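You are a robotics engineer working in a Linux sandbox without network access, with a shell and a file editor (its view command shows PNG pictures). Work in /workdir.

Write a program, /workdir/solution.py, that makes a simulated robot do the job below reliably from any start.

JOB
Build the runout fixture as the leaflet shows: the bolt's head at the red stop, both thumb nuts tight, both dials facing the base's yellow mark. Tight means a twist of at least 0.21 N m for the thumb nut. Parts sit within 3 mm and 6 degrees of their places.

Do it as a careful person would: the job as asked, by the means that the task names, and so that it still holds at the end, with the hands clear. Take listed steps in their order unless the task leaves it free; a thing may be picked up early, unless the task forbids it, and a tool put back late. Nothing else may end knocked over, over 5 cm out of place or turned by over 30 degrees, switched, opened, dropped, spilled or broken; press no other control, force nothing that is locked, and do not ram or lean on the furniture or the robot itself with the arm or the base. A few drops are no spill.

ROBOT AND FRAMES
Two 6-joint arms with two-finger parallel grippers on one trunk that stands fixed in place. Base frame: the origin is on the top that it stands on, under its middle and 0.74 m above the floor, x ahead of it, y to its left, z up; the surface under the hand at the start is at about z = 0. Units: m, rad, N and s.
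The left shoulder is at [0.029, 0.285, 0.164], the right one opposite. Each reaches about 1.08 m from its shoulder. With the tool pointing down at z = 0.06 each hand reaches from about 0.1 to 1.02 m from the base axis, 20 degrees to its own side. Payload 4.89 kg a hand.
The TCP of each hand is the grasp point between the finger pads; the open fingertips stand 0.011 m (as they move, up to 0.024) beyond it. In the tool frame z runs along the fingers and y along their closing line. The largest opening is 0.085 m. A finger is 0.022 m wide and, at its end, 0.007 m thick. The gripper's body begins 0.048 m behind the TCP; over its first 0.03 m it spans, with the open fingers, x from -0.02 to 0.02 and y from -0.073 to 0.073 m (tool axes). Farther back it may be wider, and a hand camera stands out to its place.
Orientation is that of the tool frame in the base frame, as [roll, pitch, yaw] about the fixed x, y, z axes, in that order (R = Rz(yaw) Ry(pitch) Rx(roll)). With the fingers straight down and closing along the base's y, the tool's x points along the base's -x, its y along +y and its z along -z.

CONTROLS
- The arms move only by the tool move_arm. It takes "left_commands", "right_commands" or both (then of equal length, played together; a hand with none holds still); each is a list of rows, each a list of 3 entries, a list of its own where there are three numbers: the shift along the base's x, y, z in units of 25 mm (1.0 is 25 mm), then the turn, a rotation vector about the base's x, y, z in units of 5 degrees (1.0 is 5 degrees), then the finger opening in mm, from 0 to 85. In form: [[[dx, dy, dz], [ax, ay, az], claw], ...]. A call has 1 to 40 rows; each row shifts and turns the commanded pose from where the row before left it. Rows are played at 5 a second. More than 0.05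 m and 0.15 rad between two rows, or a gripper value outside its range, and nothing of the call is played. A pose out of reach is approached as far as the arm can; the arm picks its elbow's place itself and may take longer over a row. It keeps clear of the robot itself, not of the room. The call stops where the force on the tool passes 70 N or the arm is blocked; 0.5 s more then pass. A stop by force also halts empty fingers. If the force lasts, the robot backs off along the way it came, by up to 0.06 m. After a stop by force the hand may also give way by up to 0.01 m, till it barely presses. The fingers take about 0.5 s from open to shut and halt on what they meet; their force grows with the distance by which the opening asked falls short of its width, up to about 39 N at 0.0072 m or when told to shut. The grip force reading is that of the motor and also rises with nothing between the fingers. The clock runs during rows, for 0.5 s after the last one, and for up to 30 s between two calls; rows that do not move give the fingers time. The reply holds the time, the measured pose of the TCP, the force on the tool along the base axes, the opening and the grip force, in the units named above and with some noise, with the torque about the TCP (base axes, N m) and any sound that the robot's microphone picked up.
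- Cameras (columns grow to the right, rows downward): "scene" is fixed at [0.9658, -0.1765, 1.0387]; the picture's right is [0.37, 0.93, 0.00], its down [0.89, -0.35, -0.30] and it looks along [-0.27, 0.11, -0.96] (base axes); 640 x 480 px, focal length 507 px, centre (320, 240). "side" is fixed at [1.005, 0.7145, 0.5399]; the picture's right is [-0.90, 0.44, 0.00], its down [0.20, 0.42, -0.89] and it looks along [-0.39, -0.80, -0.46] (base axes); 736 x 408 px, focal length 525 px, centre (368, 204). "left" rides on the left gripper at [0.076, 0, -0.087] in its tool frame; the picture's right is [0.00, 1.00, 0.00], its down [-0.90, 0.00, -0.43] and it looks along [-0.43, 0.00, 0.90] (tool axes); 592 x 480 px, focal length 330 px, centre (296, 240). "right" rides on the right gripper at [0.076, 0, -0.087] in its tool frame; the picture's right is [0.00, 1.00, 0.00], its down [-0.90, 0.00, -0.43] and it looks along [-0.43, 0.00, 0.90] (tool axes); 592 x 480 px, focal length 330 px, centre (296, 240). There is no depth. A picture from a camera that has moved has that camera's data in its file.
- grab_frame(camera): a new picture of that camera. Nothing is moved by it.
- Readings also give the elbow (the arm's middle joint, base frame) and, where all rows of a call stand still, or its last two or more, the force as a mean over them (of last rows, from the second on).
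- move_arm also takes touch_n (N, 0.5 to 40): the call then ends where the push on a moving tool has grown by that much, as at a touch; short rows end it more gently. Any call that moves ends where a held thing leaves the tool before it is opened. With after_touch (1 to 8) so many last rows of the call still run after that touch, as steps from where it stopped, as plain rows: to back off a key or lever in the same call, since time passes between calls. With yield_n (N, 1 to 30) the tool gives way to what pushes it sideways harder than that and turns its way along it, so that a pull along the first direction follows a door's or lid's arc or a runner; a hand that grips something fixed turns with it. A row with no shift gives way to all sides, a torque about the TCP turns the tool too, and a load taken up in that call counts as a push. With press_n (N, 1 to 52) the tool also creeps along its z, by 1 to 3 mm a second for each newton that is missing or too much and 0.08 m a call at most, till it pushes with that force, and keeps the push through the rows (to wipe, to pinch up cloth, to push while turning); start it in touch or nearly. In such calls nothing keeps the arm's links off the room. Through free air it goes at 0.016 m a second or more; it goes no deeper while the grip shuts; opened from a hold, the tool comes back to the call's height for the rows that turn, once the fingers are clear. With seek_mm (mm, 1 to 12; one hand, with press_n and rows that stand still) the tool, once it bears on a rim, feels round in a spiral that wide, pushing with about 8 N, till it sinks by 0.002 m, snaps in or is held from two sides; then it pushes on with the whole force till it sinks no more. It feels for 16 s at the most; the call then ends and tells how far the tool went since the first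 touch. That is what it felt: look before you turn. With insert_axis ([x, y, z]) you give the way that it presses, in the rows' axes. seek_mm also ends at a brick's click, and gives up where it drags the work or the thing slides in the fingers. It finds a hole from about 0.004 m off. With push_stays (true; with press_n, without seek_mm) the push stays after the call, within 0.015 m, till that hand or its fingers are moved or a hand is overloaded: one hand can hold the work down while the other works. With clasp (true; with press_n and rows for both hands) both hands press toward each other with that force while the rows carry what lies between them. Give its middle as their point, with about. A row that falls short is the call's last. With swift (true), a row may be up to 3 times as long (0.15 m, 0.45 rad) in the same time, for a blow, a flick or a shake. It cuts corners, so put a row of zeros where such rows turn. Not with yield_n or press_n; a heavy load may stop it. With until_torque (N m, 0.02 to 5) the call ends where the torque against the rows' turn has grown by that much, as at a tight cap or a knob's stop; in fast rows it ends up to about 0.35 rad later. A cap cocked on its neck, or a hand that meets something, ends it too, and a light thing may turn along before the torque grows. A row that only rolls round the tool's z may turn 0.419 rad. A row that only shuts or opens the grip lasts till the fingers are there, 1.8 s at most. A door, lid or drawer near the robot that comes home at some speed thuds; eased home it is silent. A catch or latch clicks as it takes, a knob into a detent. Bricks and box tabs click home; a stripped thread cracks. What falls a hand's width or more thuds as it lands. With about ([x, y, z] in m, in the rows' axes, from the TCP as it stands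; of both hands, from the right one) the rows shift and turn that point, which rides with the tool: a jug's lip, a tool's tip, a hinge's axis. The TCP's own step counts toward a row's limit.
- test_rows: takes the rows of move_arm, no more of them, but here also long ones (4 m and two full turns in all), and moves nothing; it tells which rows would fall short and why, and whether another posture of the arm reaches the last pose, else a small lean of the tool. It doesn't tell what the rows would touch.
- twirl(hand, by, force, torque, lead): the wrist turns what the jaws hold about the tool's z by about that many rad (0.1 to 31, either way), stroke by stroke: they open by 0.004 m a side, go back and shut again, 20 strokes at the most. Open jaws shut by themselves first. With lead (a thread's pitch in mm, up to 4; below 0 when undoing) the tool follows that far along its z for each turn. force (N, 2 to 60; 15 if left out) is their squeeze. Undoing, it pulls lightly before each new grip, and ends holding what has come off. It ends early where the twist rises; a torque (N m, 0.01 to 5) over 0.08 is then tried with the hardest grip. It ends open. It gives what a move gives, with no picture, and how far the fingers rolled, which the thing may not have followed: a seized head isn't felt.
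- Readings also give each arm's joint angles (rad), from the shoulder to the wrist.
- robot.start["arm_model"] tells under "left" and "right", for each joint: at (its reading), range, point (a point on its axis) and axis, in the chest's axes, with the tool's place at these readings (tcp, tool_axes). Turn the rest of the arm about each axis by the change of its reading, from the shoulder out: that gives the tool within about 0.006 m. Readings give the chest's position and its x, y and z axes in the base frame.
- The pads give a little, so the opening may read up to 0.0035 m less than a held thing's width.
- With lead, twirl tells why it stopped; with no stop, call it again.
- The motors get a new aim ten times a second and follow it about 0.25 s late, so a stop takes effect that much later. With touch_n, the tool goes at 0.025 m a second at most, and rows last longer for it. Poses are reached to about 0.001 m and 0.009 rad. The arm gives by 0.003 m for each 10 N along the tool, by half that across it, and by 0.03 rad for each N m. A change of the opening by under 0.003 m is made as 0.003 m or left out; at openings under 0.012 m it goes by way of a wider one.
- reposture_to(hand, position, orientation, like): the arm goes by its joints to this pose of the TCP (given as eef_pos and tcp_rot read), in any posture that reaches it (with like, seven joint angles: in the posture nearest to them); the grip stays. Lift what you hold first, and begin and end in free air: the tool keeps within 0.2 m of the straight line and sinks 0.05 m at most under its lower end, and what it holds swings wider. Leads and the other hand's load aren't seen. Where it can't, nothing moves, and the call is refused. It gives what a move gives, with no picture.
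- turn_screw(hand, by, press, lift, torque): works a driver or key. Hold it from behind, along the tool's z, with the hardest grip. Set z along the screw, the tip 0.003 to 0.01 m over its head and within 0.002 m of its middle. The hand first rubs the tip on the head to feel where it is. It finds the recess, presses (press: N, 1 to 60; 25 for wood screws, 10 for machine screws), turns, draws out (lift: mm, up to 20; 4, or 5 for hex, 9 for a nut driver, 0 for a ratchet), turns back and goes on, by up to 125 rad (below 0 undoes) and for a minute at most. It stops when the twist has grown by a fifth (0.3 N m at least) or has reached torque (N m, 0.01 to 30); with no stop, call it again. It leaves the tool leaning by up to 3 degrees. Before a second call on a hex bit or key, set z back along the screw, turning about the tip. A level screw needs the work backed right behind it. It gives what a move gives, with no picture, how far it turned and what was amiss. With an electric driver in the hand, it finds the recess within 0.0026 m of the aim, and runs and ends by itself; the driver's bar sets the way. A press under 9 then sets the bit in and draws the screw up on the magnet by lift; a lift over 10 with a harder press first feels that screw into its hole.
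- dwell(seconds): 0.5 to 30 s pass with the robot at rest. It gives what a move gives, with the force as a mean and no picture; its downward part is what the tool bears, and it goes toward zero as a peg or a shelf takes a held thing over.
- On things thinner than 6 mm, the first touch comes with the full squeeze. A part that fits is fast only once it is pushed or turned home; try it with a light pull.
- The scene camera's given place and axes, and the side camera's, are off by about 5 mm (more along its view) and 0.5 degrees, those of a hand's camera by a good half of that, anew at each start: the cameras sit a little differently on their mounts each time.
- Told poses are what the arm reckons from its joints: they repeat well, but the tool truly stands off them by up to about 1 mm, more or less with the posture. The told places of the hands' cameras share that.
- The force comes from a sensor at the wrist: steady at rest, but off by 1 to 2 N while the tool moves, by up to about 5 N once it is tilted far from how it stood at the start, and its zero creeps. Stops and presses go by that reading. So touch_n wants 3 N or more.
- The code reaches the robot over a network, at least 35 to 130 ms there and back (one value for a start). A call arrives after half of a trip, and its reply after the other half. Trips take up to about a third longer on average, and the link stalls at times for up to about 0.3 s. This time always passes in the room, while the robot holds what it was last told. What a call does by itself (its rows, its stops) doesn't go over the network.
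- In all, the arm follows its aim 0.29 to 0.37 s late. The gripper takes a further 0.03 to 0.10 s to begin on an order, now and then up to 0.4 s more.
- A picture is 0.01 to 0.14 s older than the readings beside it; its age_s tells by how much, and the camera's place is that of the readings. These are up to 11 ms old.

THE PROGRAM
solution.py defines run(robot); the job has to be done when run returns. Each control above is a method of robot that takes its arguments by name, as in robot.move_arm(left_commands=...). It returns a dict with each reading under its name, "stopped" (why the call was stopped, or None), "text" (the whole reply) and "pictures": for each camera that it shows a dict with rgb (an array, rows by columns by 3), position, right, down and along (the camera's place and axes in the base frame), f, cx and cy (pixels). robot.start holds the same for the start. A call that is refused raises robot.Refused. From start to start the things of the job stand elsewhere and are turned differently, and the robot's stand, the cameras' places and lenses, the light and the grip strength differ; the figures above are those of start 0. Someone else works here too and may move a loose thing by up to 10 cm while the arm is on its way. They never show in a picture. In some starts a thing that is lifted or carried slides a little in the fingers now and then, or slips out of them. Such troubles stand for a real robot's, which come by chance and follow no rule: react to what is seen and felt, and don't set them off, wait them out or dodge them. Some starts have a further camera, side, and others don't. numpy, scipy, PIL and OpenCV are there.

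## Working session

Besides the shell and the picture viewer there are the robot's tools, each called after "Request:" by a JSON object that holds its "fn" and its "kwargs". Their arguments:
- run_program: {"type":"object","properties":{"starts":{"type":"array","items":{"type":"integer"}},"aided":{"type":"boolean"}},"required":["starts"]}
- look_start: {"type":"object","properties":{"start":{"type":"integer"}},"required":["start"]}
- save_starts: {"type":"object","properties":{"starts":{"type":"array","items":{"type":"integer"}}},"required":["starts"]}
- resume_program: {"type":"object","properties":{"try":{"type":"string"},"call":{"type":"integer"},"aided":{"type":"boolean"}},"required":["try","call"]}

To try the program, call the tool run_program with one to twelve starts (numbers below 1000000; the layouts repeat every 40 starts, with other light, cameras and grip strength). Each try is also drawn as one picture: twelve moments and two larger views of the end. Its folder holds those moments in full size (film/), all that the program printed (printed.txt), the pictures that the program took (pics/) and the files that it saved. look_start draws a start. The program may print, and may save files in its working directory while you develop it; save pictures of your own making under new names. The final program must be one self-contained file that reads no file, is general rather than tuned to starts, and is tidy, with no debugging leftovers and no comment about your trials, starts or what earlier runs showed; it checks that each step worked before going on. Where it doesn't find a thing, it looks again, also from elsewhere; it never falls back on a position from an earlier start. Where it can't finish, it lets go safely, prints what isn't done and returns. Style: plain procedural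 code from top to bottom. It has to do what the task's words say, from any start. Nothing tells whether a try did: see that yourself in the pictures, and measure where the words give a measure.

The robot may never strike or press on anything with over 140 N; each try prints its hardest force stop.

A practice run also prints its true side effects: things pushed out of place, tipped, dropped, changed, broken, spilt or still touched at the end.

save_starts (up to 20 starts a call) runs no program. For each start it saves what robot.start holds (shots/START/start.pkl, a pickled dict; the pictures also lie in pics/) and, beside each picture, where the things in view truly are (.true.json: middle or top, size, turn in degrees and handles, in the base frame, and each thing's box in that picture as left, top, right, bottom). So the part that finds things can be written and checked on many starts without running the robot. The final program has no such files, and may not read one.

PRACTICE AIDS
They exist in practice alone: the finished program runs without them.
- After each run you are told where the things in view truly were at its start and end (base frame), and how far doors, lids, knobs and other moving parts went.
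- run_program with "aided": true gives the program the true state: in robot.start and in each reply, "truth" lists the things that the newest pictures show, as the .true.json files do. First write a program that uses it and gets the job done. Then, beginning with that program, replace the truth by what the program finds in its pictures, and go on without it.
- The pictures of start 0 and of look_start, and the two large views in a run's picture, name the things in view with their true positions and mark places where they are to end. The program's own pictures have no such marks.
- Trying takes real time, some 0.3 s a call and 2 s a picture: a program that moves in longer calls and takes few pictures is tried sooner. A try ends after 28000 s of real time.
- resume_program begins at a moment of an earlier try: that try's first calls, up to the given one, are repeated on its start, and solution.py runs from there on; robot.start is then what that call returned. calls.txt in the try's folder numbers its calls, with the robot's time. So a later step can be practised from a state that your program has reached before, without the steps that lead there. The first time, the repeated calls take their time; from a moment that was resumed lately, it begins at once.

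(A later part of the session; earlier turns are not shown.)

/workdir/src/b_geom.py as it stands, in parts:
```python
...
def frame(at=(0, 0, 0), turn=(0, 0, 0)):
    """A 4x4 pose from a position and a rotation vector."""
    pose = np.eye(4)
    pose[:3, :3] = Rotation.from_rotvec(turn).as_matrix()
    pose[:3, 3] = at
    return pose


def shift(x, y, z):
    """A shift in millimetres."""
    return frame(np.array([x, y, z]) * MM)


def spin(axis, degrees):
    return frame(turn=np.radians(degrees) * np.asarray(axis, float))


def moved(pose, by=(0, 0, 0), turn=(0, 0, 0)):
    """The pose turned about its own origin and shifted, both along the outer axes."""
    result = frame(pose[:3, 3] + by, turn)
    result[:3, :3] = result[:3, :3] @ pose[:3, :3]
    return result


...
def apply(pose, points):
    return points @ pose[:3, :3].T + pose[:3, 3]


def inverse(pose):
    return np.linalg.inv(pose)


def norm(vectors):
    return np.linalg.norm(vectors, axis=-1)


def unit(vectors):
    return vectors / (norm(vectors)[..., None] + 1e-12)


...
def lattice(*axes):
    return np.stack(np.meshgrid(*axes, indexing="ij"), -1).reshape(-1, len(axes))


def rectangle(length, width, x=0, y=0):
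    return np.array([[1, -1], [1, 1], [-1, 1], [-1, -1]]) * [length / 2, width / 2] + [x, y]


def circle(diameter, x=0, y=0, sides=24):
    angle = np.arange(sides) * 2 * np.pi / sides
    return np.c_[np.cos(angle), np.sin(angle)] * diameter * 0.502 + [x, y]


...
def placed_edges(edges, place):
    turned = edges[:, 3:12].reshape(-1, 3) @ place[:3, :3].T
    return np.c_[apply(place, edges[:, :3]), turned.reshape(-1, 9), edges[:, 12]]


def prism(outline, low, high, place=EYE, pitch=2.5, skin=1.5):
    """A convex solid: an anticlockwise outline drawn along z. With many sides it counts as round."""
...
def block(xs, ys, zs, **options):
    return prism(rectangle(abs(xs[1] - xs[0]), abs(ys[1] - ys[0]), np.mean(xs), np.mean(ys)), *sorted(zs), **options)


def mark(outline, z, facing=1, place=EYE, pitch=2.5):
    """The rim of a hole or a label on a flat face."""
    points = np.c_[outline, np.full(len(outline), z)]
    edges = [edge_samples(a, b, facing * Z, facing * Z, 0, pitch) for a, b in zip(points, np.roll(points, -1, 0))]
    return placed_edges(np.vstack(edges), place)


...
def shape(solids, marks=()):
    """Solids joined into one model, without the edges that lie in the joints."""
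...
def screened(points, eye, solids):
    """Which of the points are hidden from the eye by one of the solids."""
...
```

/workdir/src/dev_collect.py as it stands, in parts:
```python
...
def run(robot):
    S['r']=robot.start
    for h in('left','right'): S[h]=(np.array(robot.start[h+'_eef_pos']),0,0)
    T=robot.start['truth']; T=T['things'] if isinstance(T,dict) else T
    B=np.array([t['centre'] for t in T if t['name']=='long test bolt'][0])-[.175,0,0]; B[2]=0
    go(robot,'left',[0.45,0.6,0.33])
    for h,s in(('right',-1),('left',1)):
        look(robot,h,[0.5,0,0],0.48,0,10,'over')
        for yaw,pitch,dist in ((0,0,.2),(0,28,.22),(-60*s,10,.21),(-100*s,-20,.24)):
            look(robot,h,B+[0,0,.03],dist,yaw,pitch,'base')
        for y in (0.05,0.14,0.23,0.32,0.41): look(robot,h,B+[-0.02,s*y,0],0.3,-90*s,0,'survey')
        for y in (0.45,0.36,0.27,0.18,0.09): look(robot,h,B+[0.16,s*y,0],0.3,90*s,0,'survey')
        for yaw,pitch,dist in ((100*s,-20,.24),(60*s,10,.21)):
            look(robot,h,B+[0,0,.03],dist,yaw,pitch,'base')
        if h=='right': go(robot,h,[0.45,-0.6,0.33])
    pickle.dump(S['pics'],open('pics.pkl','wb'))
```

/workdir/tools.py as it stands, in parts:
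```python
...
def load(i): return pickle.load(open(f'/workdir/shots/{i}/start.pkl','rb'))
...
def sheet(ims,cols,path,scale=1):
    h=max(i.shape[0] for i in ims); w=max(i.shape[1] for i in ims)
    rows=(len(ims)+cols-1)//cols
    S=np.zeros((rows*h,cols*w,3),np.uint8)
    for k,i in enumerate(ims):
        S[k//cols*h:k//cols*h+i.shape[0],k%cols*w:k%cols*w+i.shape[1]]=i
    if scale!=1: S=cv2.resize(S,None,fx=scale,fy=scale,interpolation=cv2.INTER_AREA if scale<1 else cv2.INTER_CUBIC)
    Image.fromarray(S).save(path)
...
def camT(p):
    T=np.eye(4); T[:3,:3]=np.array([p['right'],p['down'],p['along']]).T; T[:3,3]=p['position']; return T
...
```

View /workdir/tmp/a.png

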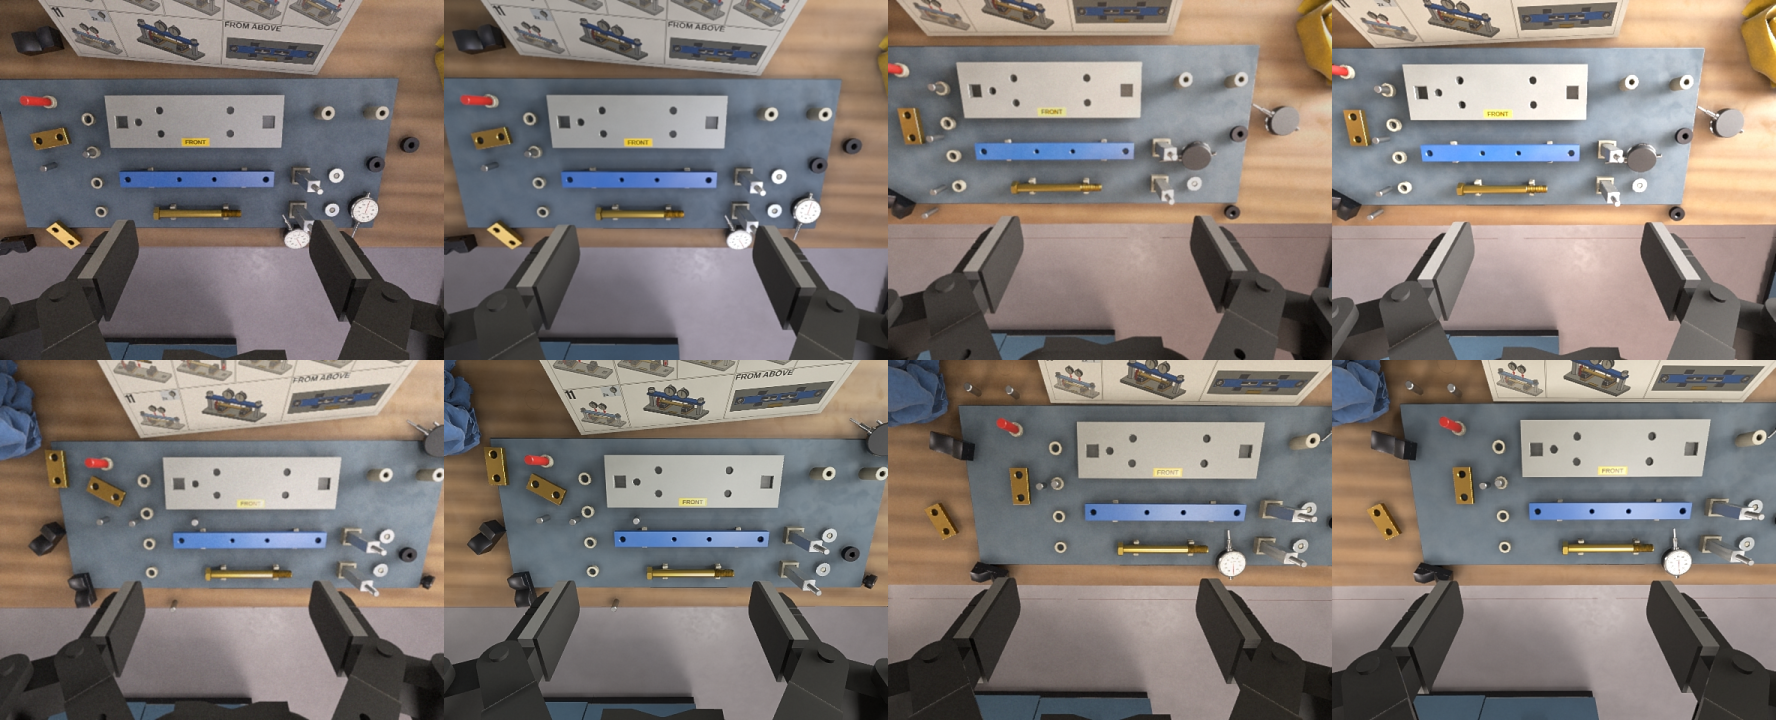

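```bash
cd /workdir
cat > src/c_parts.py <<'EOF'
# ---------------------------------------------------------------- the kit

ALONG_X = spin(Y, 90) @ spin(Z, 90)
ALONG_Y = spin(X, -90)
MAT_TOP, BASE_TOP = 10, 30


def rod(diameter, low, high, x=0, y=0, place=EYE, **options):
    return prism(circle(diameter, x, y, 24 if diameter > 15 else 16), low, high, place, **options)


def holes(diameter, places, z, facing=1):
    return [mark(circle(diameter, x, y, 24 if diameter > 15 else 16), z, facing) for x, y in places]


def through_holes(diameter, places, half):
    return holes(diameter, places, half) + holes(diameter, places, -half, -1)


def ring(outer, inner, height):
    return shape([rod(outer, 0, height)], holes(inner, [(0, 0)], height))


PAIR = [(0, -20), (0, 20)]
BASE = shape([block((-45, 45), (-155, 155), (MAT_TOP, BASE_TOP), pitch=5)],
             holes(13.4, [(20, 62), (-20, 62), (20, -62), (-20, -62), (0, -100)], BASE_TOP)
             + [mark(rectangle(21.6, 21.6, 0, y), BASE_TOP) for y in (-130, 130)])
DOWEL = shape([rod(12, -15.7, 15.7), rod(9.6, -17, 17)])
RISER = shape([block((-15, 15), (-32, 32), (-6, 6))], through_holes(13.7, PAIR, 6))
VEE = shape([prism([(0, -14), (32, -14), (32, 14), (14.5, 14), (0, -0.5)], -15, 15, ALONG_X),
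             prism([(0, -14), (0, -0.5), (-14.5, 14), (-32, 14), (-32, -14)], -15, 15, ALONG_X)],
            holes(13.7, PAIR, -14, -1))
STOP = shape([rod(14, -32, 32)])
BOLT = shape([rod(16, -75, 85, place=ALONG_Y), prism(circle(27.6, sides=6), -85, -75, ALONG_Y)])
COLUMN = shape([block((-10, 10), (-10, 10), (-55, 25)), rod(10, 25, 55)])
BRIDGE = shape([block((-15, 15), (-145, 145), (-6, 6), pitch=4)],
               through_holes(11, [(0, -130), (0, 130)], 6) + through_holes(8.7, [(0, -33), (0, 33)], 6))
WASHER = shape([rod(26, -2, 2)], through_holes(11, [(0, 0)], 2))
NUT = shape([rod(28, -3, 8), rod(18, -8, -3)], through_holes(11.5, [(0, 0)], 8))
DIAL = shape([rod(51.5, -9.5, 6, place=ALONG_X), rod(54, 6, 9.5, place=ALONG_X), rod(7, 25.5, 35),
              rod(12, -31.5, -25.5), rod(8, -49.5, -31.5), rod(4, -67.5, -49.5)])
EOF
cat > src/d_see.py <<'EOF'
# ---------------------------------------------------------------- fitting models to pictures

def make_view(picture, pose, blinds=()):
    """A picture with its camera pose, its colour slopes and the solids of the hand that block the sight."""
    image = cv2.GaussianBlur(picture["rgb"].astype(np.float32), (0, 0), 0.6)
    level = cv2.GaussianBlur(image.mean(2), (0, 0), 4)[..., None] + 25
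    view = Record(rgb=picture["rgb"], pose=pose, f=picture["f"], centre=np.array([picture["cx"], picture["cy"]]) - 0.5,
                  slopes=[cv2.Sobel(image, -1, *order, scale=1 / 8) / level for order in ((1, 0), (0, 1))],
                  open=np.zeros(image.shape[:2], np.uint8))
    view.open[4:-4, 4:-4] = 1
    for outline in blinds:
        cv2.fillConvexPoly(view.open, cv2.convexHull(np.int32(view.f * outline + view.centre)), 0)
    return view


def project(view, points):
    local = (points - view.pose[:3, 3]) @ view.pose[:3, :3]
    return view.f * local[..., :2] / np.maximum(local[..., 2:], 0.01) + view.centre


def pixel_values(image, pixels):
    column, row = np.moveaxis(np.rint(pixels).astype(int), -1, 0)
    return image[np.clip(row, 0, image.shape[0] - 1), np.clip(column, 0, image.shape[1] - 1)]


def visible_edges(view, model, pose, others=()):
    """The model's edge points that the camera can see, in the outer frame."""
    eye = apply(inverse(pose), view.pose[:3, 3])
    edges = model.edges
    ray = unit(eye - edges[:, :3])
    one, other = (ray * edges[:, 6:9]).sum(1), (ray * edges[:, 9:12]).sum(1)
    edges = edges[np.where(edges[:, 12] > 0, one * other < 0, np.maximum(one, other) > 0.05)]
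    edges = placed_edges(edges[~screened(edges[:, :3], eye, model.solids)], pose)
    edges = edges[pixel_values(view.open, project(view, edges[:, :3])) > 0]
    for thing in others:
        back = inverse(thing.pose)
        edges = edges[~screened(apply(back, edges[:, :3]), apply(back, view.pose[:3, 3]), thing.model.solids)]
    return edges


def match_edges(view, edges, reach):
    """For each edge point: how its pixel moves across the edge per metre, how far off the nearest picture edge is,
    and how clear that is (0 to 1)."""
    points = edges[:, :3]
    pixels = project(view, points)
    along = unit(project(view, points + 0.1 * MM * edges[:, 3:6]) - pixels)
    across = along[:, ::-1] * [1, -1]
    offsets = np.arange(-np.ceil(4 * reach) - 1, np.ceil(4 * reach) + 2) / 2
    probes = (pixels[:, None] + offsets[:, None] * across[:, None]).astype(np.float32)
    right, down = (cv2.remap(slope, probes, None, cv2.INTER_CUBIC) for slope in view.slopes)
    strength = (norm(right * across[:, None, :1] + down * across[:, None, 1:])
                - 0.8 * norm(right * along[:, None, :1] + down * along[:, None, 1:]))
    middle = np.maximum(strength[:, 1:-1], 0)
    peaks = (middle >= strength[:, :-2]) & (middle > strength[:, 2:])
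    worth = peaks * middle / (middle + 0.08) * np.exp(-0.5 * (offsets[1:-1] / reach) ** 2)
    best = worth.argmax(1)
    a, b, c = (strength[np.arange(len(best)), best + k] for k in range(3))
    miss = offsets[best + 1] + 0.5 * np.clip(0.5 * (a - c) / (a - 2 * b + c - 1e-9), -1, 1)
    depth = (points - view.pose[:3, 3]) @ view.pose[:3, 2]
    pull = np.c_[view.f * across, -(across * (pixels - view.centre)).sum(1)] / depth[:, None]
    return pull @ view.pose[:3, :3].T, miss, worth.max(1)


def robust_step(rows, misses, worth, reach, stiffness):
    """The least-squares step that explains the misses, with far-off matches counting little."""
    step = np.zeros(rows.shape[1])
    for _ in range(4):
        weighted = rows.T * worth / (1 + (2 * (misses - rows @ step) / reach) ** 2)
        step = np.linalg.solve(weighted @ rows + np.diag(stiffness), weighted @ misses)
    return step


def fit(model, pose, views, others=(), reaches=(4, 3, 2, 1.5, 1, 1), freedom=np.eye(6)):
    """Moves the model onto the pictures' edges, along the given mixtures of shift and turn.
    Returns the pose and a score from 0 to 1."""
    score = 0
    for reach in reaches:
        matches = []
        for view in views:
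            edges = visible_edges(view, model, pose, others)
            if len(edges):
                pull, miss, worth = match_edges(view, edges, reach)
                matches.append(np.c_[pull, np.cross(edges[:, :3] - pose[:3, 3], pull), miss, worth])
        if not matches:
            return pose, 0
        matches = np.vstack(matches)
        stiffness = freedom ** 2 @ np.repeat([1, model.radius ** 2], 3) / (1.5 * MM) ** 2
        step = robust_step(matches[:, :6] @ freedom.T, matches[:, 6], matches[:, 7], reach, stiffness) @ freedom
        pose = moved(pose, step[:3], step[3:])
        score = matches[:, 7].sum() / (len(matches) + 10)
    return pose, score


def calibrate(views, tools, mount, base):
    """Fits the camera's place on the hand and the base's place, given the tool poses of views of the base."""
    for reach in (10, 8, 6, 4, 3, 2, 1.5, 1, 1):
        matches = []
        for view, tool in zip(views, tools):
            view.pose = tool @ mount
            edges = visible_edges(view, BASE, base)
            edges = edges[edges[:, 2] > base[2, 3] + (BASE_TOP - 0.5) * MM]
            pull, miss, worth = match_edges(view, edges, reach)
            camera = [-part @ tool[:3, :3] for part in (pull, np.cross(edges[:, :3] - view.pose[:3, 3], pull))]
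            matches.append(np.c_[np.hstack(camera), pull, np.cross(edges[:, :3] - base[:3, 3], pull)[:, 2], miss, worth])
        matches = np.vstack(matches)
        step = robust_step(matches[:, :10], matches[:, 10], matches[:, 11], reach, np.full(10, 1e3))
        mount, base = moved(mount, step[:3], step[3:6]), moved(base, step[6:9], step[9] * Z)
    return mount, base, matches[:, 11].mean()


# ---------------------------------------------------------------- searching for models

CELL = 2.5 * MM
BINS = 8


def edge_pixels(view):
    """Rays through the picture's edge points, rays through points a little farther along them, and their clearness."""
    right, down = view.slopes
    xx, xy, yy = (cv2.GaussianBlur((a * b).sum(2), (0, 0), 0.7) for a, b in ((right, right), (right, down), (down, down)))
    strength = np.hypot(xx - yy, 2 * xy) ** 0.5
    row, column = np.nonzero((strength > 0.025) & (view.open > 0))
    angle = np.arctan2(2 * xy[row, column], (xx - yy)[row, column]) / 2
    pixels, across, strength_here = np.c_[column, row], np.c_[np.cos(angle), np.sin(angle)], strength[row, column]
    ridge = strength_here >= np.maximum(pixel_values(strength, pixels + across), pixel_values(strength, pixels - across))
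    rays = [np.c_[(p[ridge] - view.centre) / view.f, np.ones(ridge.sum())] @ view.pose[:3, :3].T
            for p in (pixels, pixels + across[:, ::-1] * [1, -1])]
    return rays[0], rays[1], (strength_here / (strength_here + 0.08))[ridge]


def direction_bin(vectors):
    return np.arctan2(vectors[:, 1], vectors[:, 0]) / np.pi * BINS


def edge_volume(views, low, high, top):
    """For each height, direction and place: how well the pictures agree on a level edge there (0 to 255)."""
    size = np.ceil((high - low) / CELL).astype(int)
    cells = lattice(*map(np.arange, size)) * CELL + low
    rays = [edge_pixels(view) for view in views]
    volume = np.zeros((int(top / CELL) + 1, BINS, *size), np.uint8)
    for layer in range(len(volume)):
        total, seen = np.zeros((*size, BINS), np.float32), np.full(len(cells), 0.5, np.float32)
        for view, (first, second, worth) in zip(views, rays):
            eye = view.pose[:3, 3]
            here, ahead = (eye[:2] + (layer * CELL - eye[2]) * ray[:, :2] / ray[:, 2:] for ray in (first, second))
            index = np.rint((here - low) / CELL).astype(int)
            inside = ((index >= 0) & (index < size)).all(1) & (first[:, 2] < 0)
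            direction = np.floor(direction_bin(ahead - here)[inside]).astype(int)
            votes = np.zeros_like(total)
            for turn in (0, 1):
                np.maximum.at(votes, (*index[inside].T, (direction + turn) % BINS), worth[inside])
            total += votes + cv2.dilate(votes, np.ones((3, 3), np.uint8))
            seen += pixel_values(view.open, project(view, np.c_[cells, np.full(len(cells), layer * CELL)]))
        volume[layer] = np.moveaxis(total * 127 / seen.reshape(*size, 1), 2, 0)
    return volume


def template(model, pose):
    """The volume's cells, from the model's middle, where its edges show from above."""
    edges = placed_edges(model.edges, pose)
    one, other = edges[:, 8], edges[:, 11]
    edges = edges[np.where(edges[:, 12] > 0, one * other < 0, np.maximum(one, other) > 0.3) & (abs(edges[:, 5]) < 0.75)]
    back = inverse(pose)
    edges = edges[~screened(apply(back, edges[:, :3]), apply(back, Z), model.solids)]
    edges = edges[::len(edges) // 60 + 1]
    return np.rint([edges[:, 2] / CELL, direction_bin(edges[:, 3:5]), *edges[:, :2].T / CELL]).astype(int)


def search(model, attitudes, volume, low, count):
    """The best places for the model in any of the attitudes (poses that fix its turn and height)."""
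    rim = int(model.radius / CELL) + 2
    size = volume.shape[2:]
    windows = np.lib.stride_tricks.sliding_window_view(np.pad(volume, [(0, 0), (0, 0), (rim, rim), (rim, rim)]), size, (2, 3))
    best, choice = np.zeros(size, np.float32), np.zeros(size, int)
    for number, attitude in enumerate(attitudes):
        layer, direction, x, y = template(model, attitude)
        keep = layer < len(volume)
        score = windows[layer[keep], direction[keep] % BINS, x[keep] + rim, y[keep] + rim].sum(0, np.uint16)
        score = score * np.float32(1 / (keep.sum() + 4))
        choice[score > best] = number
        np.maximum(best, score, out=best)
    peaks = np.argwhere(best == cv2.dilate(best, np.ones((5, 5), np.uint8)))
    peaks = peaks[np.argsort(-best[tuple(peaks.T)])[:count]]
    return [moved(attitudes[choice[tuple(peak)]], np.r_[low + peak * CELL, 0]) for peak in peaks]


EOF
cat > dev.py <<'EOF'
import glob,pickle,time,tools,sys
exec(''.join(open(f).read() for f in sorted(glob.glob('/workdir/src/[a-d]_*.py'))))
MOUNT0=np.eye(4); MOUNT0[:3,:3]=Rotation.from_matrix(np.array([[0,1,0],[-.9025,0,-.4305],[-.4305,0,.9025]]).T).as_matrix(); MOUNT0[:3,3]=[.0763,0,-.0874]
BL=[np.array([[-1,.15],[1,.15],[1,1],[-1,1]])]
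def toolpose(p):
    t=tools.camT(p['pic'])@inverse(MOUNT0); t[:3,:3]=Rotation.from_matrix(t[:3,:3]).as_matrix(); t[:3,3]=p['r'][p['cam']+'_eef_pos']; return t
def dataset(n,verbose=False):
    P=pickle.load(open(f'/workdir/data/{n}.pkl','rb')); out=[]; bases={}
    for h in('right','left'):
        Q=[p for p in P if p['cam']==h]; T=[toolpose(p) for p in Q]; V=[make_view(p['pic'],t@MOUNT0,BL) for p,t in zip(Q,T)]
        low=np.array([.25,-.4]); vol=edge_volume(V[:1],low,np.array([.7,.4]),.035)
        c=search(BASE,[spin(Z,a) for a in range(-20,21,2)],vol,low,1)[0]
        c,s=fit(BASE,c,V[:1],freedom=np.eye(6)[[0,1,5]])
        idx=[i for i,p in enumerate(Q) if p['tag'] in('base',)]
        m,b,sc=calibrate([V[i] for i in idx],[T[i] for i in idx],MOUNT0,c)
        if verbose: print(n,h,np.round(c[:3,3]*1000,1),round(s,2),np.round(b[:3,3]*1000,1),np.round(np.degrees(gap(EYE,b)[1][2]),2),np.round(np.r_[gap(MOUNT0,m)]*1000,1),round(sc,2))
        for v,t,p in zip(V,T,Q): v.pose=inverse(b)@t@m; v.tag=p['tag']; v.hand=h
        out+=V; bases[h]=b
    return out,bases
def draw(v,things,sc=2,im=None):
    if im is None: im=cv2.resize(v.rgb,None,fx=sc,fy=sc,interpolation=cv2.INTER_CUBIC)
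    for m,pose in things:
        for p in project(v,visible_edges(v,m,pose)[:,:3]): cv2.circle(im,(int(round((p[0]+.5)*sc-.5)),int(round((p[1]+.5)*sc-.5))),1,(0,255,0),-1)
    return im
def crop(v,m,pose,size=240,r=None,over=True):
    r=r or m.radius*1.3+.008; p=project(v,pose[:3,3]); R=r*v.f/norm(v.pose[:3,3]-pose[:3,3]); k=size/2/R
    im=cv2.warpAffine(v.rgb,np.array([[k,0,size/2-p[0]*k],[0,k,size/2-p[1]*k]]),(size,size),flags=cv2.INTER_CUBIC)
    if over:
        for q in (project(v,visible_edges(v,m,pose)[:,:3])-p)*k+size/2: cv2.circle(im,(int(round(q[0])),int(round(q[1]))),1,(0,255,0),-1)
    return im
SETS=[1,3,40,42,44,45,46,47,48,49,51,54]
EOF
cat > t4.py <<'EOF'
exec(open('dev.py').read())
for n in SETS:
    t=time.time(); V,B=dataset(n,True)
print(time.time()-t)
EOF
python3 t4.py
```

```text
1 right [420.5  99.7   0. ] 0.61 [424.4  99.9  -0.6] -0.16 [-2.1  2.1  4.2  3.6 -3.8  3.9] 0.67
1 left [422.1 101.4   0. ] 0.64 [ 4.245e+02  1.000e+02 -1.000e-01] -0.04 [-3.5 -2.6  4.4 -2.7  0.3 -4.8] 0.68
3 right [428.4 100.4   0. ] 0.77 [425.1 100.   -0.5] 0.16 [ 1.3 -2.2  1.5 -2.5  2.4 -9.6] 0.72
3 left [426.  101.8   0. ] 0.74 [ 4.255e+02  1.007e+02 -2.000e-01] 0.09 [ 0.6 -1.3  2.7  0.3 -2.  -0.6] 0.72
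40 right [475.  -47.2   0. ] 0.76 [475.  -49.6  -0.6] -0.07 [-0.4 -0.3  1.3  4.   0.9  3.4] 0.74
40 left [476.7 -50.2   0. ] 0.68 [ 4.744e+02 -5.030e+01 -1.000e-01] -0.09 [ 1.3 -0.4  3.5 -0.5  1.5 -4.3] 0.7
42 right [421.2 102.2   0. ] 0.52 [ 4.249e+02  1.005e+02 -3.000e-01] 0.13 [-3.6  0.7  7.2  4.4 -1.2  1.2] 0.7
42 left [425.1 101.9   0. ] 0.52 [ 4.253e+02  1.000e+02 -3.000e-01] 0.18 [-0.8  1.   5.7  4.6  0.8 -3.1] 0.64
44 right [478.4  52.7   0. ] 0.67 [ 4.752e+02  5.060e+01 -1.000e-01] 0.16 [ 2.8 -2.8 -2.7 -0.5  3.  -0.4] 0.7
44 left [477.1  48.7   0. ] 0.79 [4.753e+02 5.030e+01 2.000e-01] 0.1 [ 0.8  0.4  0.2 -0.8  1.3 -5.4] 0.77
45 right [423.  100.7   0. ] 0.67 [424.8 100.4  -0.6] -0.3 [-2.8  1.2  4.   1.4  0.   2. ] 0.71
45 left [421.6 100.4   0. ] 0.53 [425.1 100.5  -0.8] -0.15 [-4.  -0.   8.6  0.2 -3.6  4.2] 0.7
46 right [ 477.8 -102.     0. ] 0.67 [475.  -99.5  -1. ] 0.01 [ 2.1  2.7 -3.1 -0.6  4.9 -4.9] 0.67
46 left [476.6 -99.2   0. ] 0.76 [475.2 -99.5  -0.9] 0.16 [ 1.4  1.   1.   1.6 -0.3  3.4] 0.73
47 right [475.9  49.7   0. ] 0.77 [ 4.749e+02  5.120e+01 -2.000e-01] -0.12 [ 0.9  0.9  2.1 -3.7 -0.2  3.8] 0.75
47 left [477.1  49.1   0. ] 0.68 [ 4.75e+02  5.00e+01 -4.00e-01] 0.08 [ 2.6  1.1 -3.7  1.8  0.4 -2.8] 0.77
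48 right [476.5 -98.    0. ] 0.77 [ 4.744e+02 -9.930e+01 -3.000e-01] -0.11 [ 0.9 -1.1  2.8 -0.2  2.6  3.2] 0.79
48 left [ 472.1 -101.     0. ] 0.57 [475.  -99.    0.5] -0.08 [-2.3  1.7  5.9  3.6 -1.  -0.8] 0.73
49 right [424.6 101.7   0. ] 0.74 [424.9 100.6  -0.5] -0.06 [ 0.3  0.8 -1.8  3.8 -1.4 -0.5] 0.69
49 left [425.2  98.5   0. ] 0.74 [424.9 100.8  -0.7] -0.12 [-0.7  0.3  3.  -3.5  0.6 -3.9] 0.71
51 right [427.8  99.4   0. ] 0.71 [4.256e+02 1.005e+02 3.000e-01] 0.23 [ 1.1  0.3  3.  -3.   1.7 -4.8] 0.73
51 left [431.1 101.5   0. ] 0.68 [425.2 100.4   0. ] -0.0 [ 2.1 -2.6 -3.3 -0.9  8.7  3.3] 0.74
54 right [ 424.7 -100.8    0. ] 0.7 [ 4.248e+02 -9.960e+01 -4.000e-01] -0.09 [-0.6  1.5 -2.1 -2.   1.9  3.4] 0.69
54 left [426.7 -98.2   0. ] 0.74 [ 425. -100.   -0.] 0.23 [ 3.1 -2.7 -0.9 -1.5 -2.6 -6.6] 0.74
0.7429802417755127
```

```bash
cd /workdir && cat > t5.py <<'EOF'
exec(open('dev.py').read())
V,B=dataset(40)
ims=[v.rgb for v in V if v.hand=='right'][:8]
r=tools.load(0)
ims+=[cv2.resize(r['pictures']['side']['rgb'],None,fx=.8,fy=.8), r['pictures']['left']['rgb'], r['pictures']['right']['rgb'], r['pictures']['scene']['rgb'][:,:592]]
tools.sheet([i[:330] for i in ims],3,'tmp/a.png')
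EOF
python3 t5.py
```

```text
(no output)
```

View /workdir/tmp/a.png

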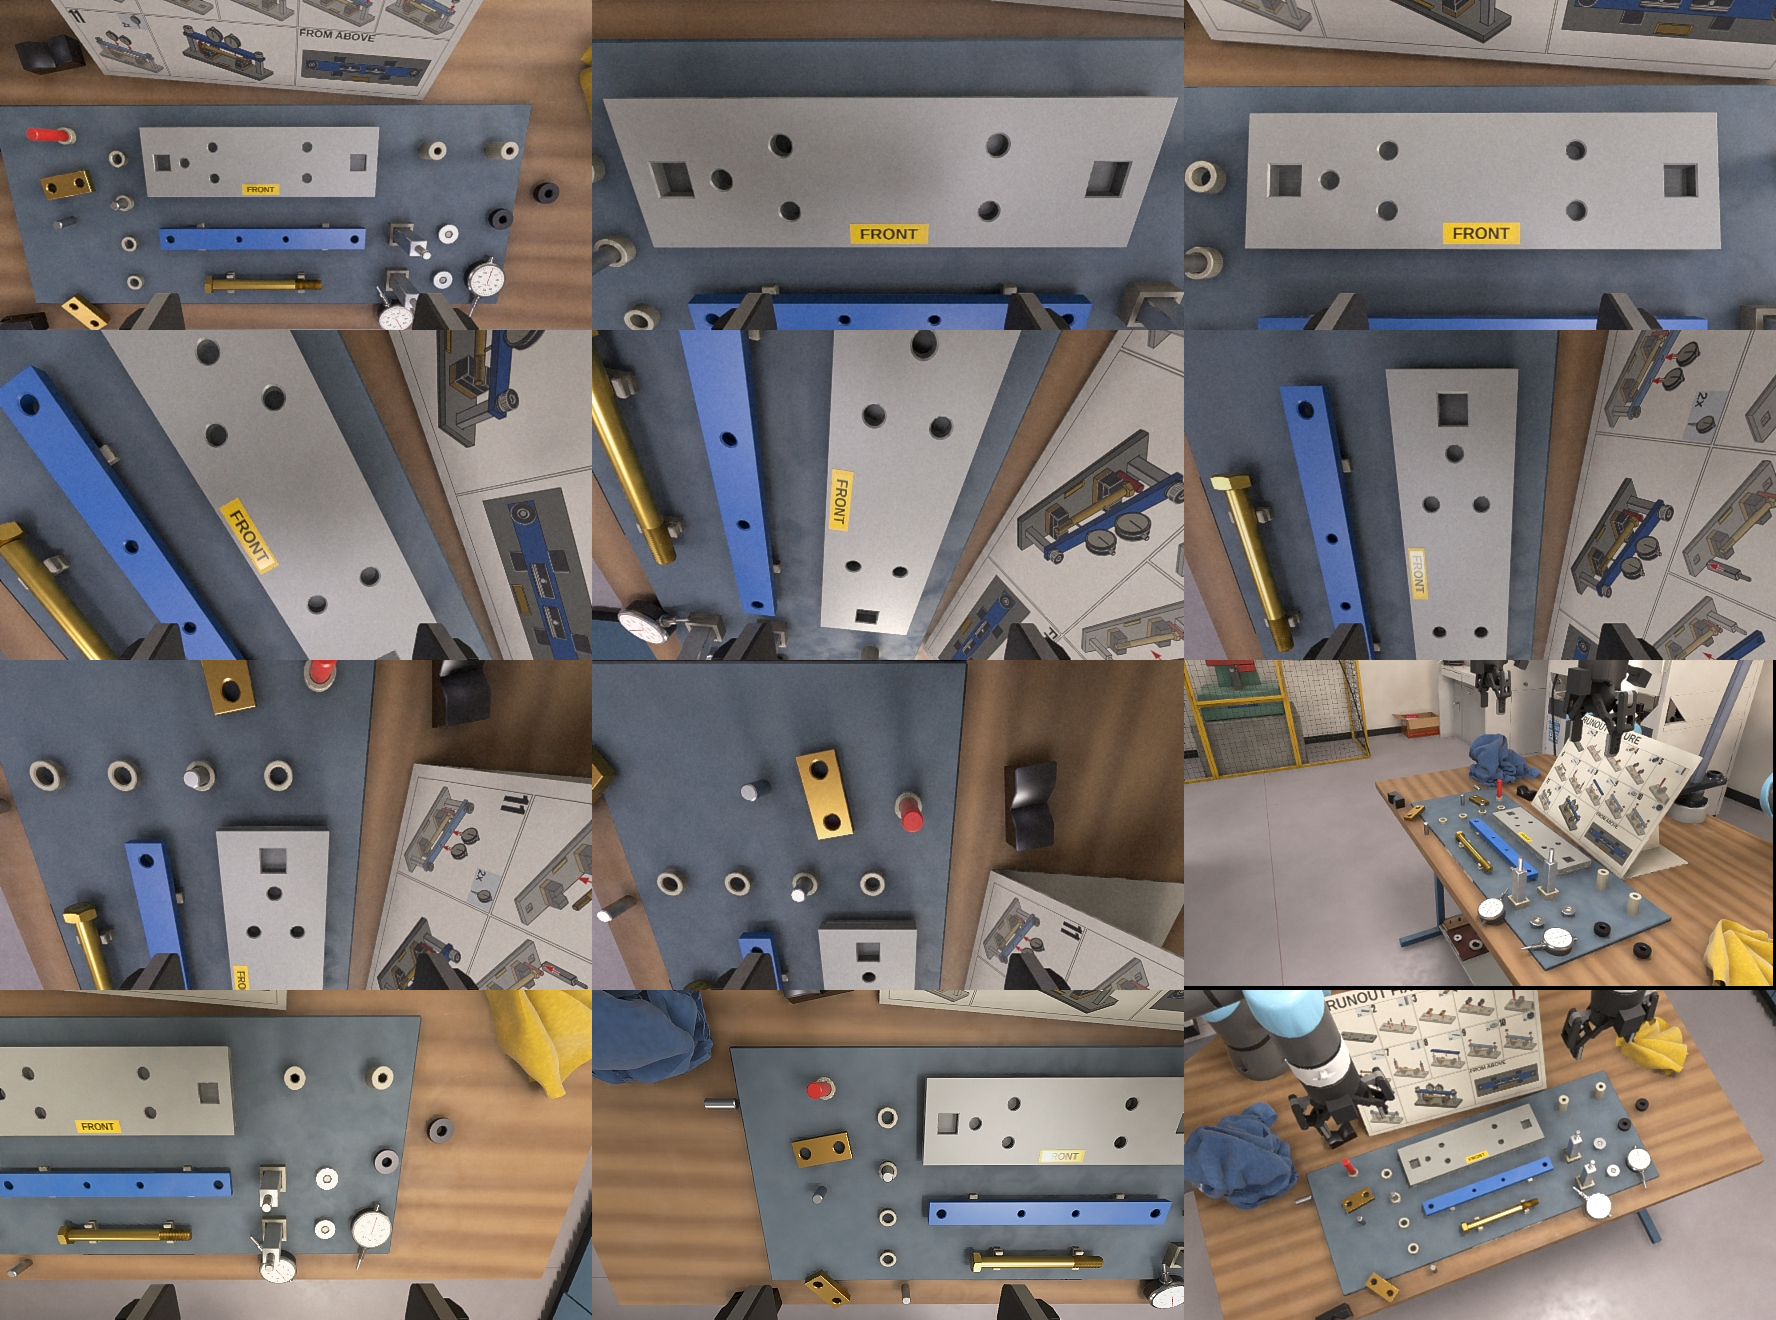

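```bash
cd /workdir && cat > t6.py <<'EOF'
exec(open('dev.py').read())
from scipy.optimize import least_squares
def fitdims(fn,d0,pose,V,free,reaches=(6,4,3,2,2,1.5,1.2,1,1,1)):
    d=np.array(d0,float); F=np.eye(6)[list(free)]
    for reach in reaches:
        m=fn(*d); D=[]
        for k in range(len(d)):
            e=fn(*(d+1e-3*np.eye(len(d))[k])).edges
            D.append((e[:,:3]-m.edges[:,:3])/1e-3@pose[:3,:3].T if len(e)==len(m.edges) else 0*m.edges[:,:3])
        D=np.array(D).reshape(len(d),len(m.edges),3); W=apply(pose,m.edges[:,:3]); M=[]
        from scipy.spatial import cKDTree; tree=cKDTree(W)
        for v in V:
            e=visible_edges(v,m,pose)
            if not len(e): continue
            i=tree.query(e[:,:3])[1]; pull,miss,w=match_edges(v,e,reach)
            M.append(np.c_[np.c_[pull,np.cross(e[:,:3]-pose[:3,3],pull)]@F.T,(D[:,i]*pull).sum(2).T,miss,w])
        M=np.vstack(M); s=robust_step(M[:,:-2],M[:,-2],M[:,-1],reach,np.r_[np.full(len(F),1e2),np.full(len(d),.05)])
        st=s[:len(F)]@F; pose=moved(pose,st[:3],st[3:]); d=d+s[len(F):]
    return pose,d,M[:,-1].mean()
def show(name,pose,d,s): print(name,np.round(d,1),np.round(pose[:3,3]*1000,1),np.round(np.degrees(gap(EYE,pose)[1]),1),round(s,2))
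def board(w,h,t): 
    m=shape([block((-3,0),(-w/2,w/2),(0,h),place=spin(Y,-t),pitch=8,skin=50)]); m.edges=m.edges[apply(spin(Y,t),m.edges[:,:3])[:,0]>-1e-4]; return m
if __name__=='__main__':
  V,B=dataset(40); r=tools.load(0)
  S=[make_view(r['pictures'][c],inverse(B['left'])@tools.camT(r['pictures'][c])) for c in('side','scene')]
  pts=[(0,[0,-.5,1],(495,65)),(0,[0,.5,1],(645,119)),(0,[0,.5,0],(547,272)),(0,[0,-.5,0],(432,182)),(1,[0,.5,0],(361,101)),(1,[0,-.5,0],(186,146))]
  def res(x): 
    T=shift(x[0],x[1],0)@spin(Z,x[2])@spin(Y,-x[5]); return np.concatenate([project(S[i],apply(T,np.array(p)*[0,x[3],x[4]]*MM))-q for i,p,q in pts]+[project(V[0],apply(T,np.array([0,s*x[3]/2,0])*MM))-q for s,q in((-1,(104,75)),(1,(423,99)))])
  o=least_squares(res,[-90,0,0,430,300,30]); x=o.x; print(x.round(1),o.fun.round())
  p,d,s=fitdims(board,x[3:],shift(x[0],x[1],0)@spin(Z,x[2]),V+S,(0,1,5)); show('leaflet',p,d,s)
  tools.sheet([draw(v,[(board(*d),p)],1) for v in S+[V[0],V[7]]],2,'tmp/a.png')
EOF
python3 t6.py
```

```text
[-100.     5.6   -4.1  423.3  303.3   29.3] [ 0. -1. -0.  1. -3.  2. -1. -3.  3. -1.  2.  4.  0. -2. -1. -2.]
leaflet [427.2 305.   31.2] [-98.3   6.4   0. ] [ 0.   0.  -4.2] 0.45
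```

View /workdir/tmp/a.png

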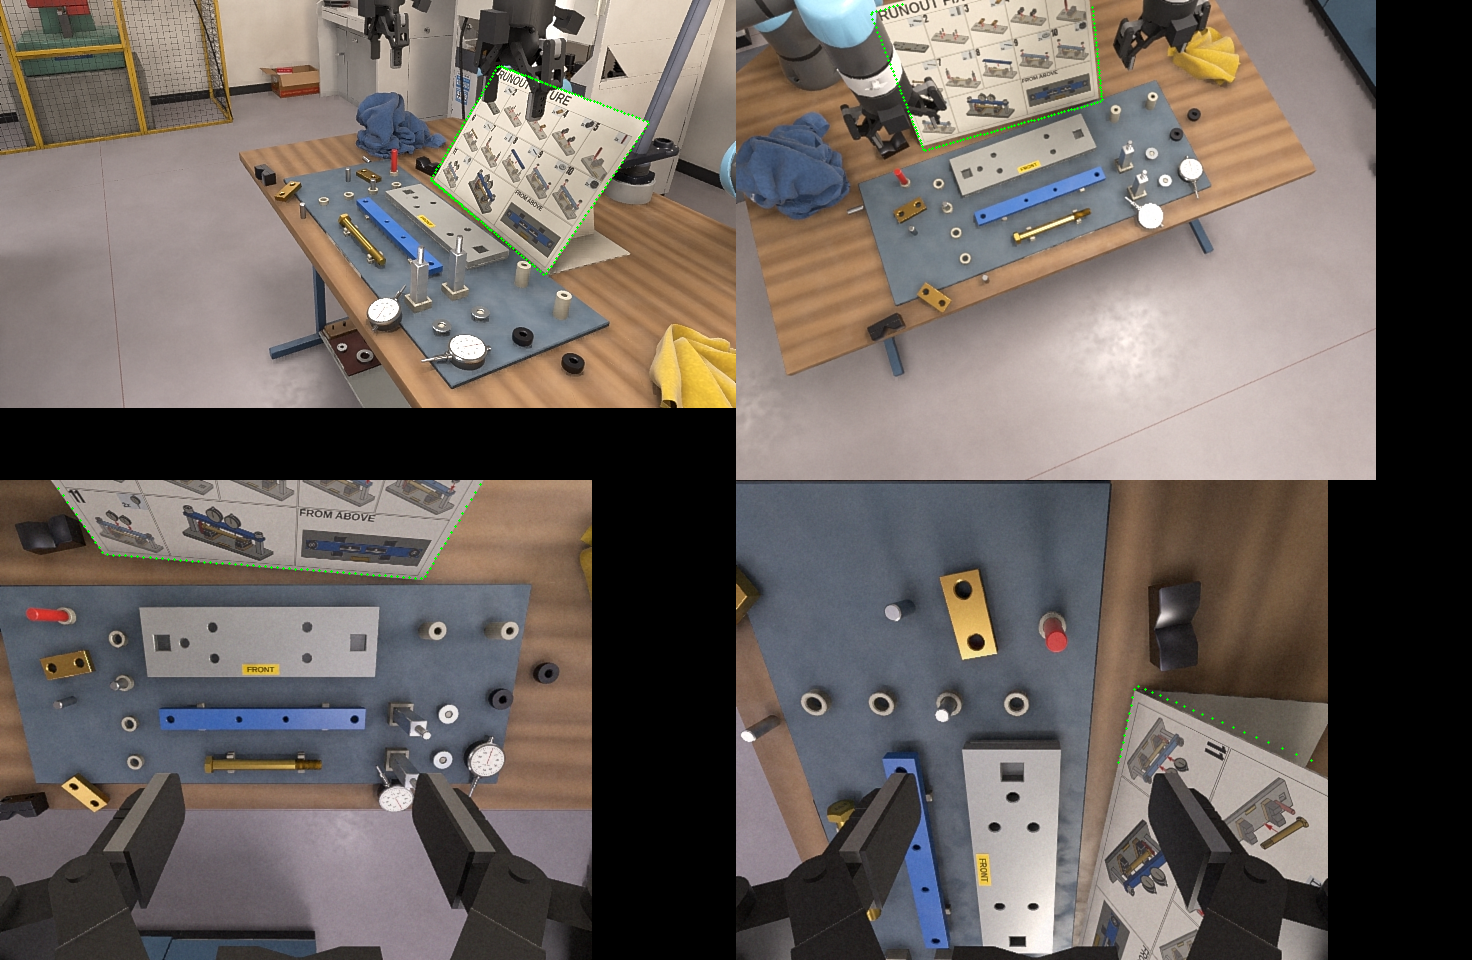

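```bash
cd /workdir && cat > t7.py <<'EOF'
exec(open('t6.py').read().split("if __name__")[0])
np.set_printoptions(suppress=True,linewidth=200)
L=board(428,305,31)
res={}
for n in SETS:
    V,B=dataset(n); r=tools.load(n%40)
    O=[v for v in V if v.tag=='over']
    low=np.array([-.2,-.35]); vol=edge_volume(O,low,np.array([0,.35]),.06)
    c=search(L,[spin(Z,a) for a in range(-12,13,1)],vol,low,5)
    f=max((fit(L,p,O,freedom=np.eye(6)[[0,1,5]]) for p in c),key=lambda t:t[1])
    p,d,s=fitdims(board,[428,305,31],f[0],V,(0,1,5)); print(n,np.round(f[0][:2,3]*1000),round(f[1],2),end=' '); show('leaflet',p,d,s)
    for name,fn,d0,pos in [('ring%d'%x,lambda o,i,h:ring(o,i,h),[22,13.5,9.6],(x,-195,10)) for x in(-5,55,115,175)]+[('sring',ring,[22,14.1,9.6],(-35,-262,10))]+[('post%d'%y,ring,[22,9,40.1],(-15,y,10)) for y in(225,315)]+[('socket%d'%x,lambda a,b,h:shape([block((-a,a),(-a,a),(0,h))],[mark(rectangle(b,b),h)]),[16.1,22,14.1],(x,197,10)) for x in(100,170)]+[('mat',lambda a,b:shape([block((-a,a),(-b,b),(0,10),pitch=20,skin=100)]),[143,358],(70,0,0))]:
        p,d,s=fitdims(fn,d0,shift(*pos),V,(0,1),(3,2,1.5,1,1)); res.setdefault(name,[]).append(np.r_[p[:2,3]*1000,d,s])
    for name,m,pos in [('stop',STOP,(-35,-262,42)),('bolt',BOLT,(175,0,26)),('bridge',BRIDGE,(105,0,24))]+[('col%d'%x,COLUMN,(x,197,65)) for x in(100,170)]+[('washer%d'%x,WASHER,(x,265,20)) for x in(100,170)]:
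        p,s=fit(m,shift(*pos),V,reaches=(3,2,1.5,1,1)); res.setdefault(name,[]).append(np.r_[p[:3,3]*1000,np.degrees(gap(EYE,p)[1]),s])
for k,a in res.items(): print(k,np.round(np.median(a,0),2),np.round(np.std(a,0),2),np.round(np.min(a,0)[-1],2))
EOF
python3 t7.py
```

```text
1 [-81. -16.] 0.68 leaflet [423.9 305.   30.2] [-80.5 -15.3   0. ] [ 0.   0.  -1.1] 0.52
3 [-78.   2.] 0.66 leaflet [421.8 305.   26.5] [-78.3   1.    0. ] [ 0.   0.  -0.7] 0.52
40 [-98.  -6.] 0.58 leaflet [427.8 305.   28.4] [-98.8  -6.5   0. ] [ 0.   0.  -4.6] 0.48
42 [-90.   1.] 0.66 leaflet [422.5 305.   26.3] [-90.6   0.4   0. ] [ 0.   0.  -3.7] 0.51
44 [-100.   21.] 0.56 leaflet [421.2 305.   32.2] [-100.    16.6    0. ] [0.  0.  5.1] 0.48
45 [-77.  11.] 0.7 leaflet [424.4 305.   25.8] [-78.1  10.4   0. ] [ 0.   0.  -0.2] 0.55
46 [-100.   -0.] 0.53 leaflet [421.9 305.   28.5] [-100.7   -1.8    0. ] [ 0.   0.  -1.4] 0.46
47 [ -74. -139.] 0.51 leaflet [427.8 305.   29.6] [ -74.7 -138.8    0. ] [0.  0.  0.4] 0.32
48 [-96. -22.] 0.61 leaflet [424.5 305.   28.5] [-95.7 -21.3   0. ] [0.  0.  0.7] 0.53
49 [-87.  31.] 0.71 leaflet [422.3 305.   25.3] [-87.8  29.7   0. ] [ 0.  0. -3.] 0.54
51 [ -75. -158.] 0.58 leaflet [427.8 305.   28.6] [ -76.5 -158.3    0. ] [0.  0.  0.6] 0.39
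54 [-93.  -0.] 0.44 leaflet [419.6 305.   28.1] [-93.1  -0.5   0. ] [0.  0.  0.3] 0.39
ring-5 [  -5.05 -195.04   21.88   13.5     9.08    0.68] [0.37 0.24 0.19 0.71 0.24 0.05] 0.59
ring55 [  55.06 -195.05   21.88   13.44    9.1     0.7 ] [0.23 0.15 0.16 0.58 0.13 0.05] 0.57
ring115 [ 115.23 -194.93   21.85   13.34    8.89    0.71] [0.53 0.26 0.13 0.16 0.43 0.02] 0.67
ring175 [ 175.36 -194.95   21.92   13.29    9.      0.7 ] [0.62 0.25 0.11 0.18 0.53 0.02] 0.66
sring [ -34.83 -262.05   22.22   14.97    9.25    0.51] [0.58 0.47 0.19 0.19 0.32 0.02] 0.49
post225 [-14.85 224.99  21.95   8.78  39.28   0.66] [0.4  0.19 0.16 0.22 0.36 0.04] 0.58
post315 [-14.96 314.95  21.99   8.85  39.23   0.68] [0.65 0.16 0.19 0.16 0.39 0.03] 0.61
socket100 [100.2  196.84  16.03  23.58  13.55   0.49] [0.45 0.2  0.14 0.22 0.28 0.03] 0.42
socket170 [170.12 196.81  16.04  23.6   13.68   0.5 ] [0.52 0.22 0.13 0.23 0.3  0.04] 0.42
mat [ 70.09   0.33 143.27 358.64   0.51] [0.21 0.37 0.17 0.37 0.02] 0.48
stop [ -34.7  -261.99   42.15   -0.29    0.17   -0.45    0.57] [0.59 0.56 0.96 0.44 0.23 2.84 0.02] 0.53
bolt [175.91  -0.24  25.14  -0.48   2.81  -0.31   0.45] [0.17 0.16 0.33 0.18 0.31 0.14 0.02] 0.42
bridge [105.2   -0.04  23.5    0.02  -0.21  -0.01   0.64] [0.13 0.1  0.21 0.12 0.26 0.09 0.02] 0.62
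col100 [ 99.99 197.19  65.75   0.41   0.59  -0.87   0.45] [0.32 0.26 0.21 0.36 0.17 1.22 0.02] 0.41
col170 [169.95 197.11  66.19   0.6   -0.1   -1.78   0.46] [0.31 0.23 0.42 0.56 0.77 1.84 0.03] 0.41
washer100 [100.24 264.86  20.12   5.85  -3.15   0.6    0.59] [0.57 0.24 0.65 3.24 3.55 3.38 0.13] 0.16
washer170 [170.16 264.78  19.92   5.19  -4.1   -0.01   0.59] [0.64 0.17 0.34 1.4  2.39 3.77 0.04] 0.51
```

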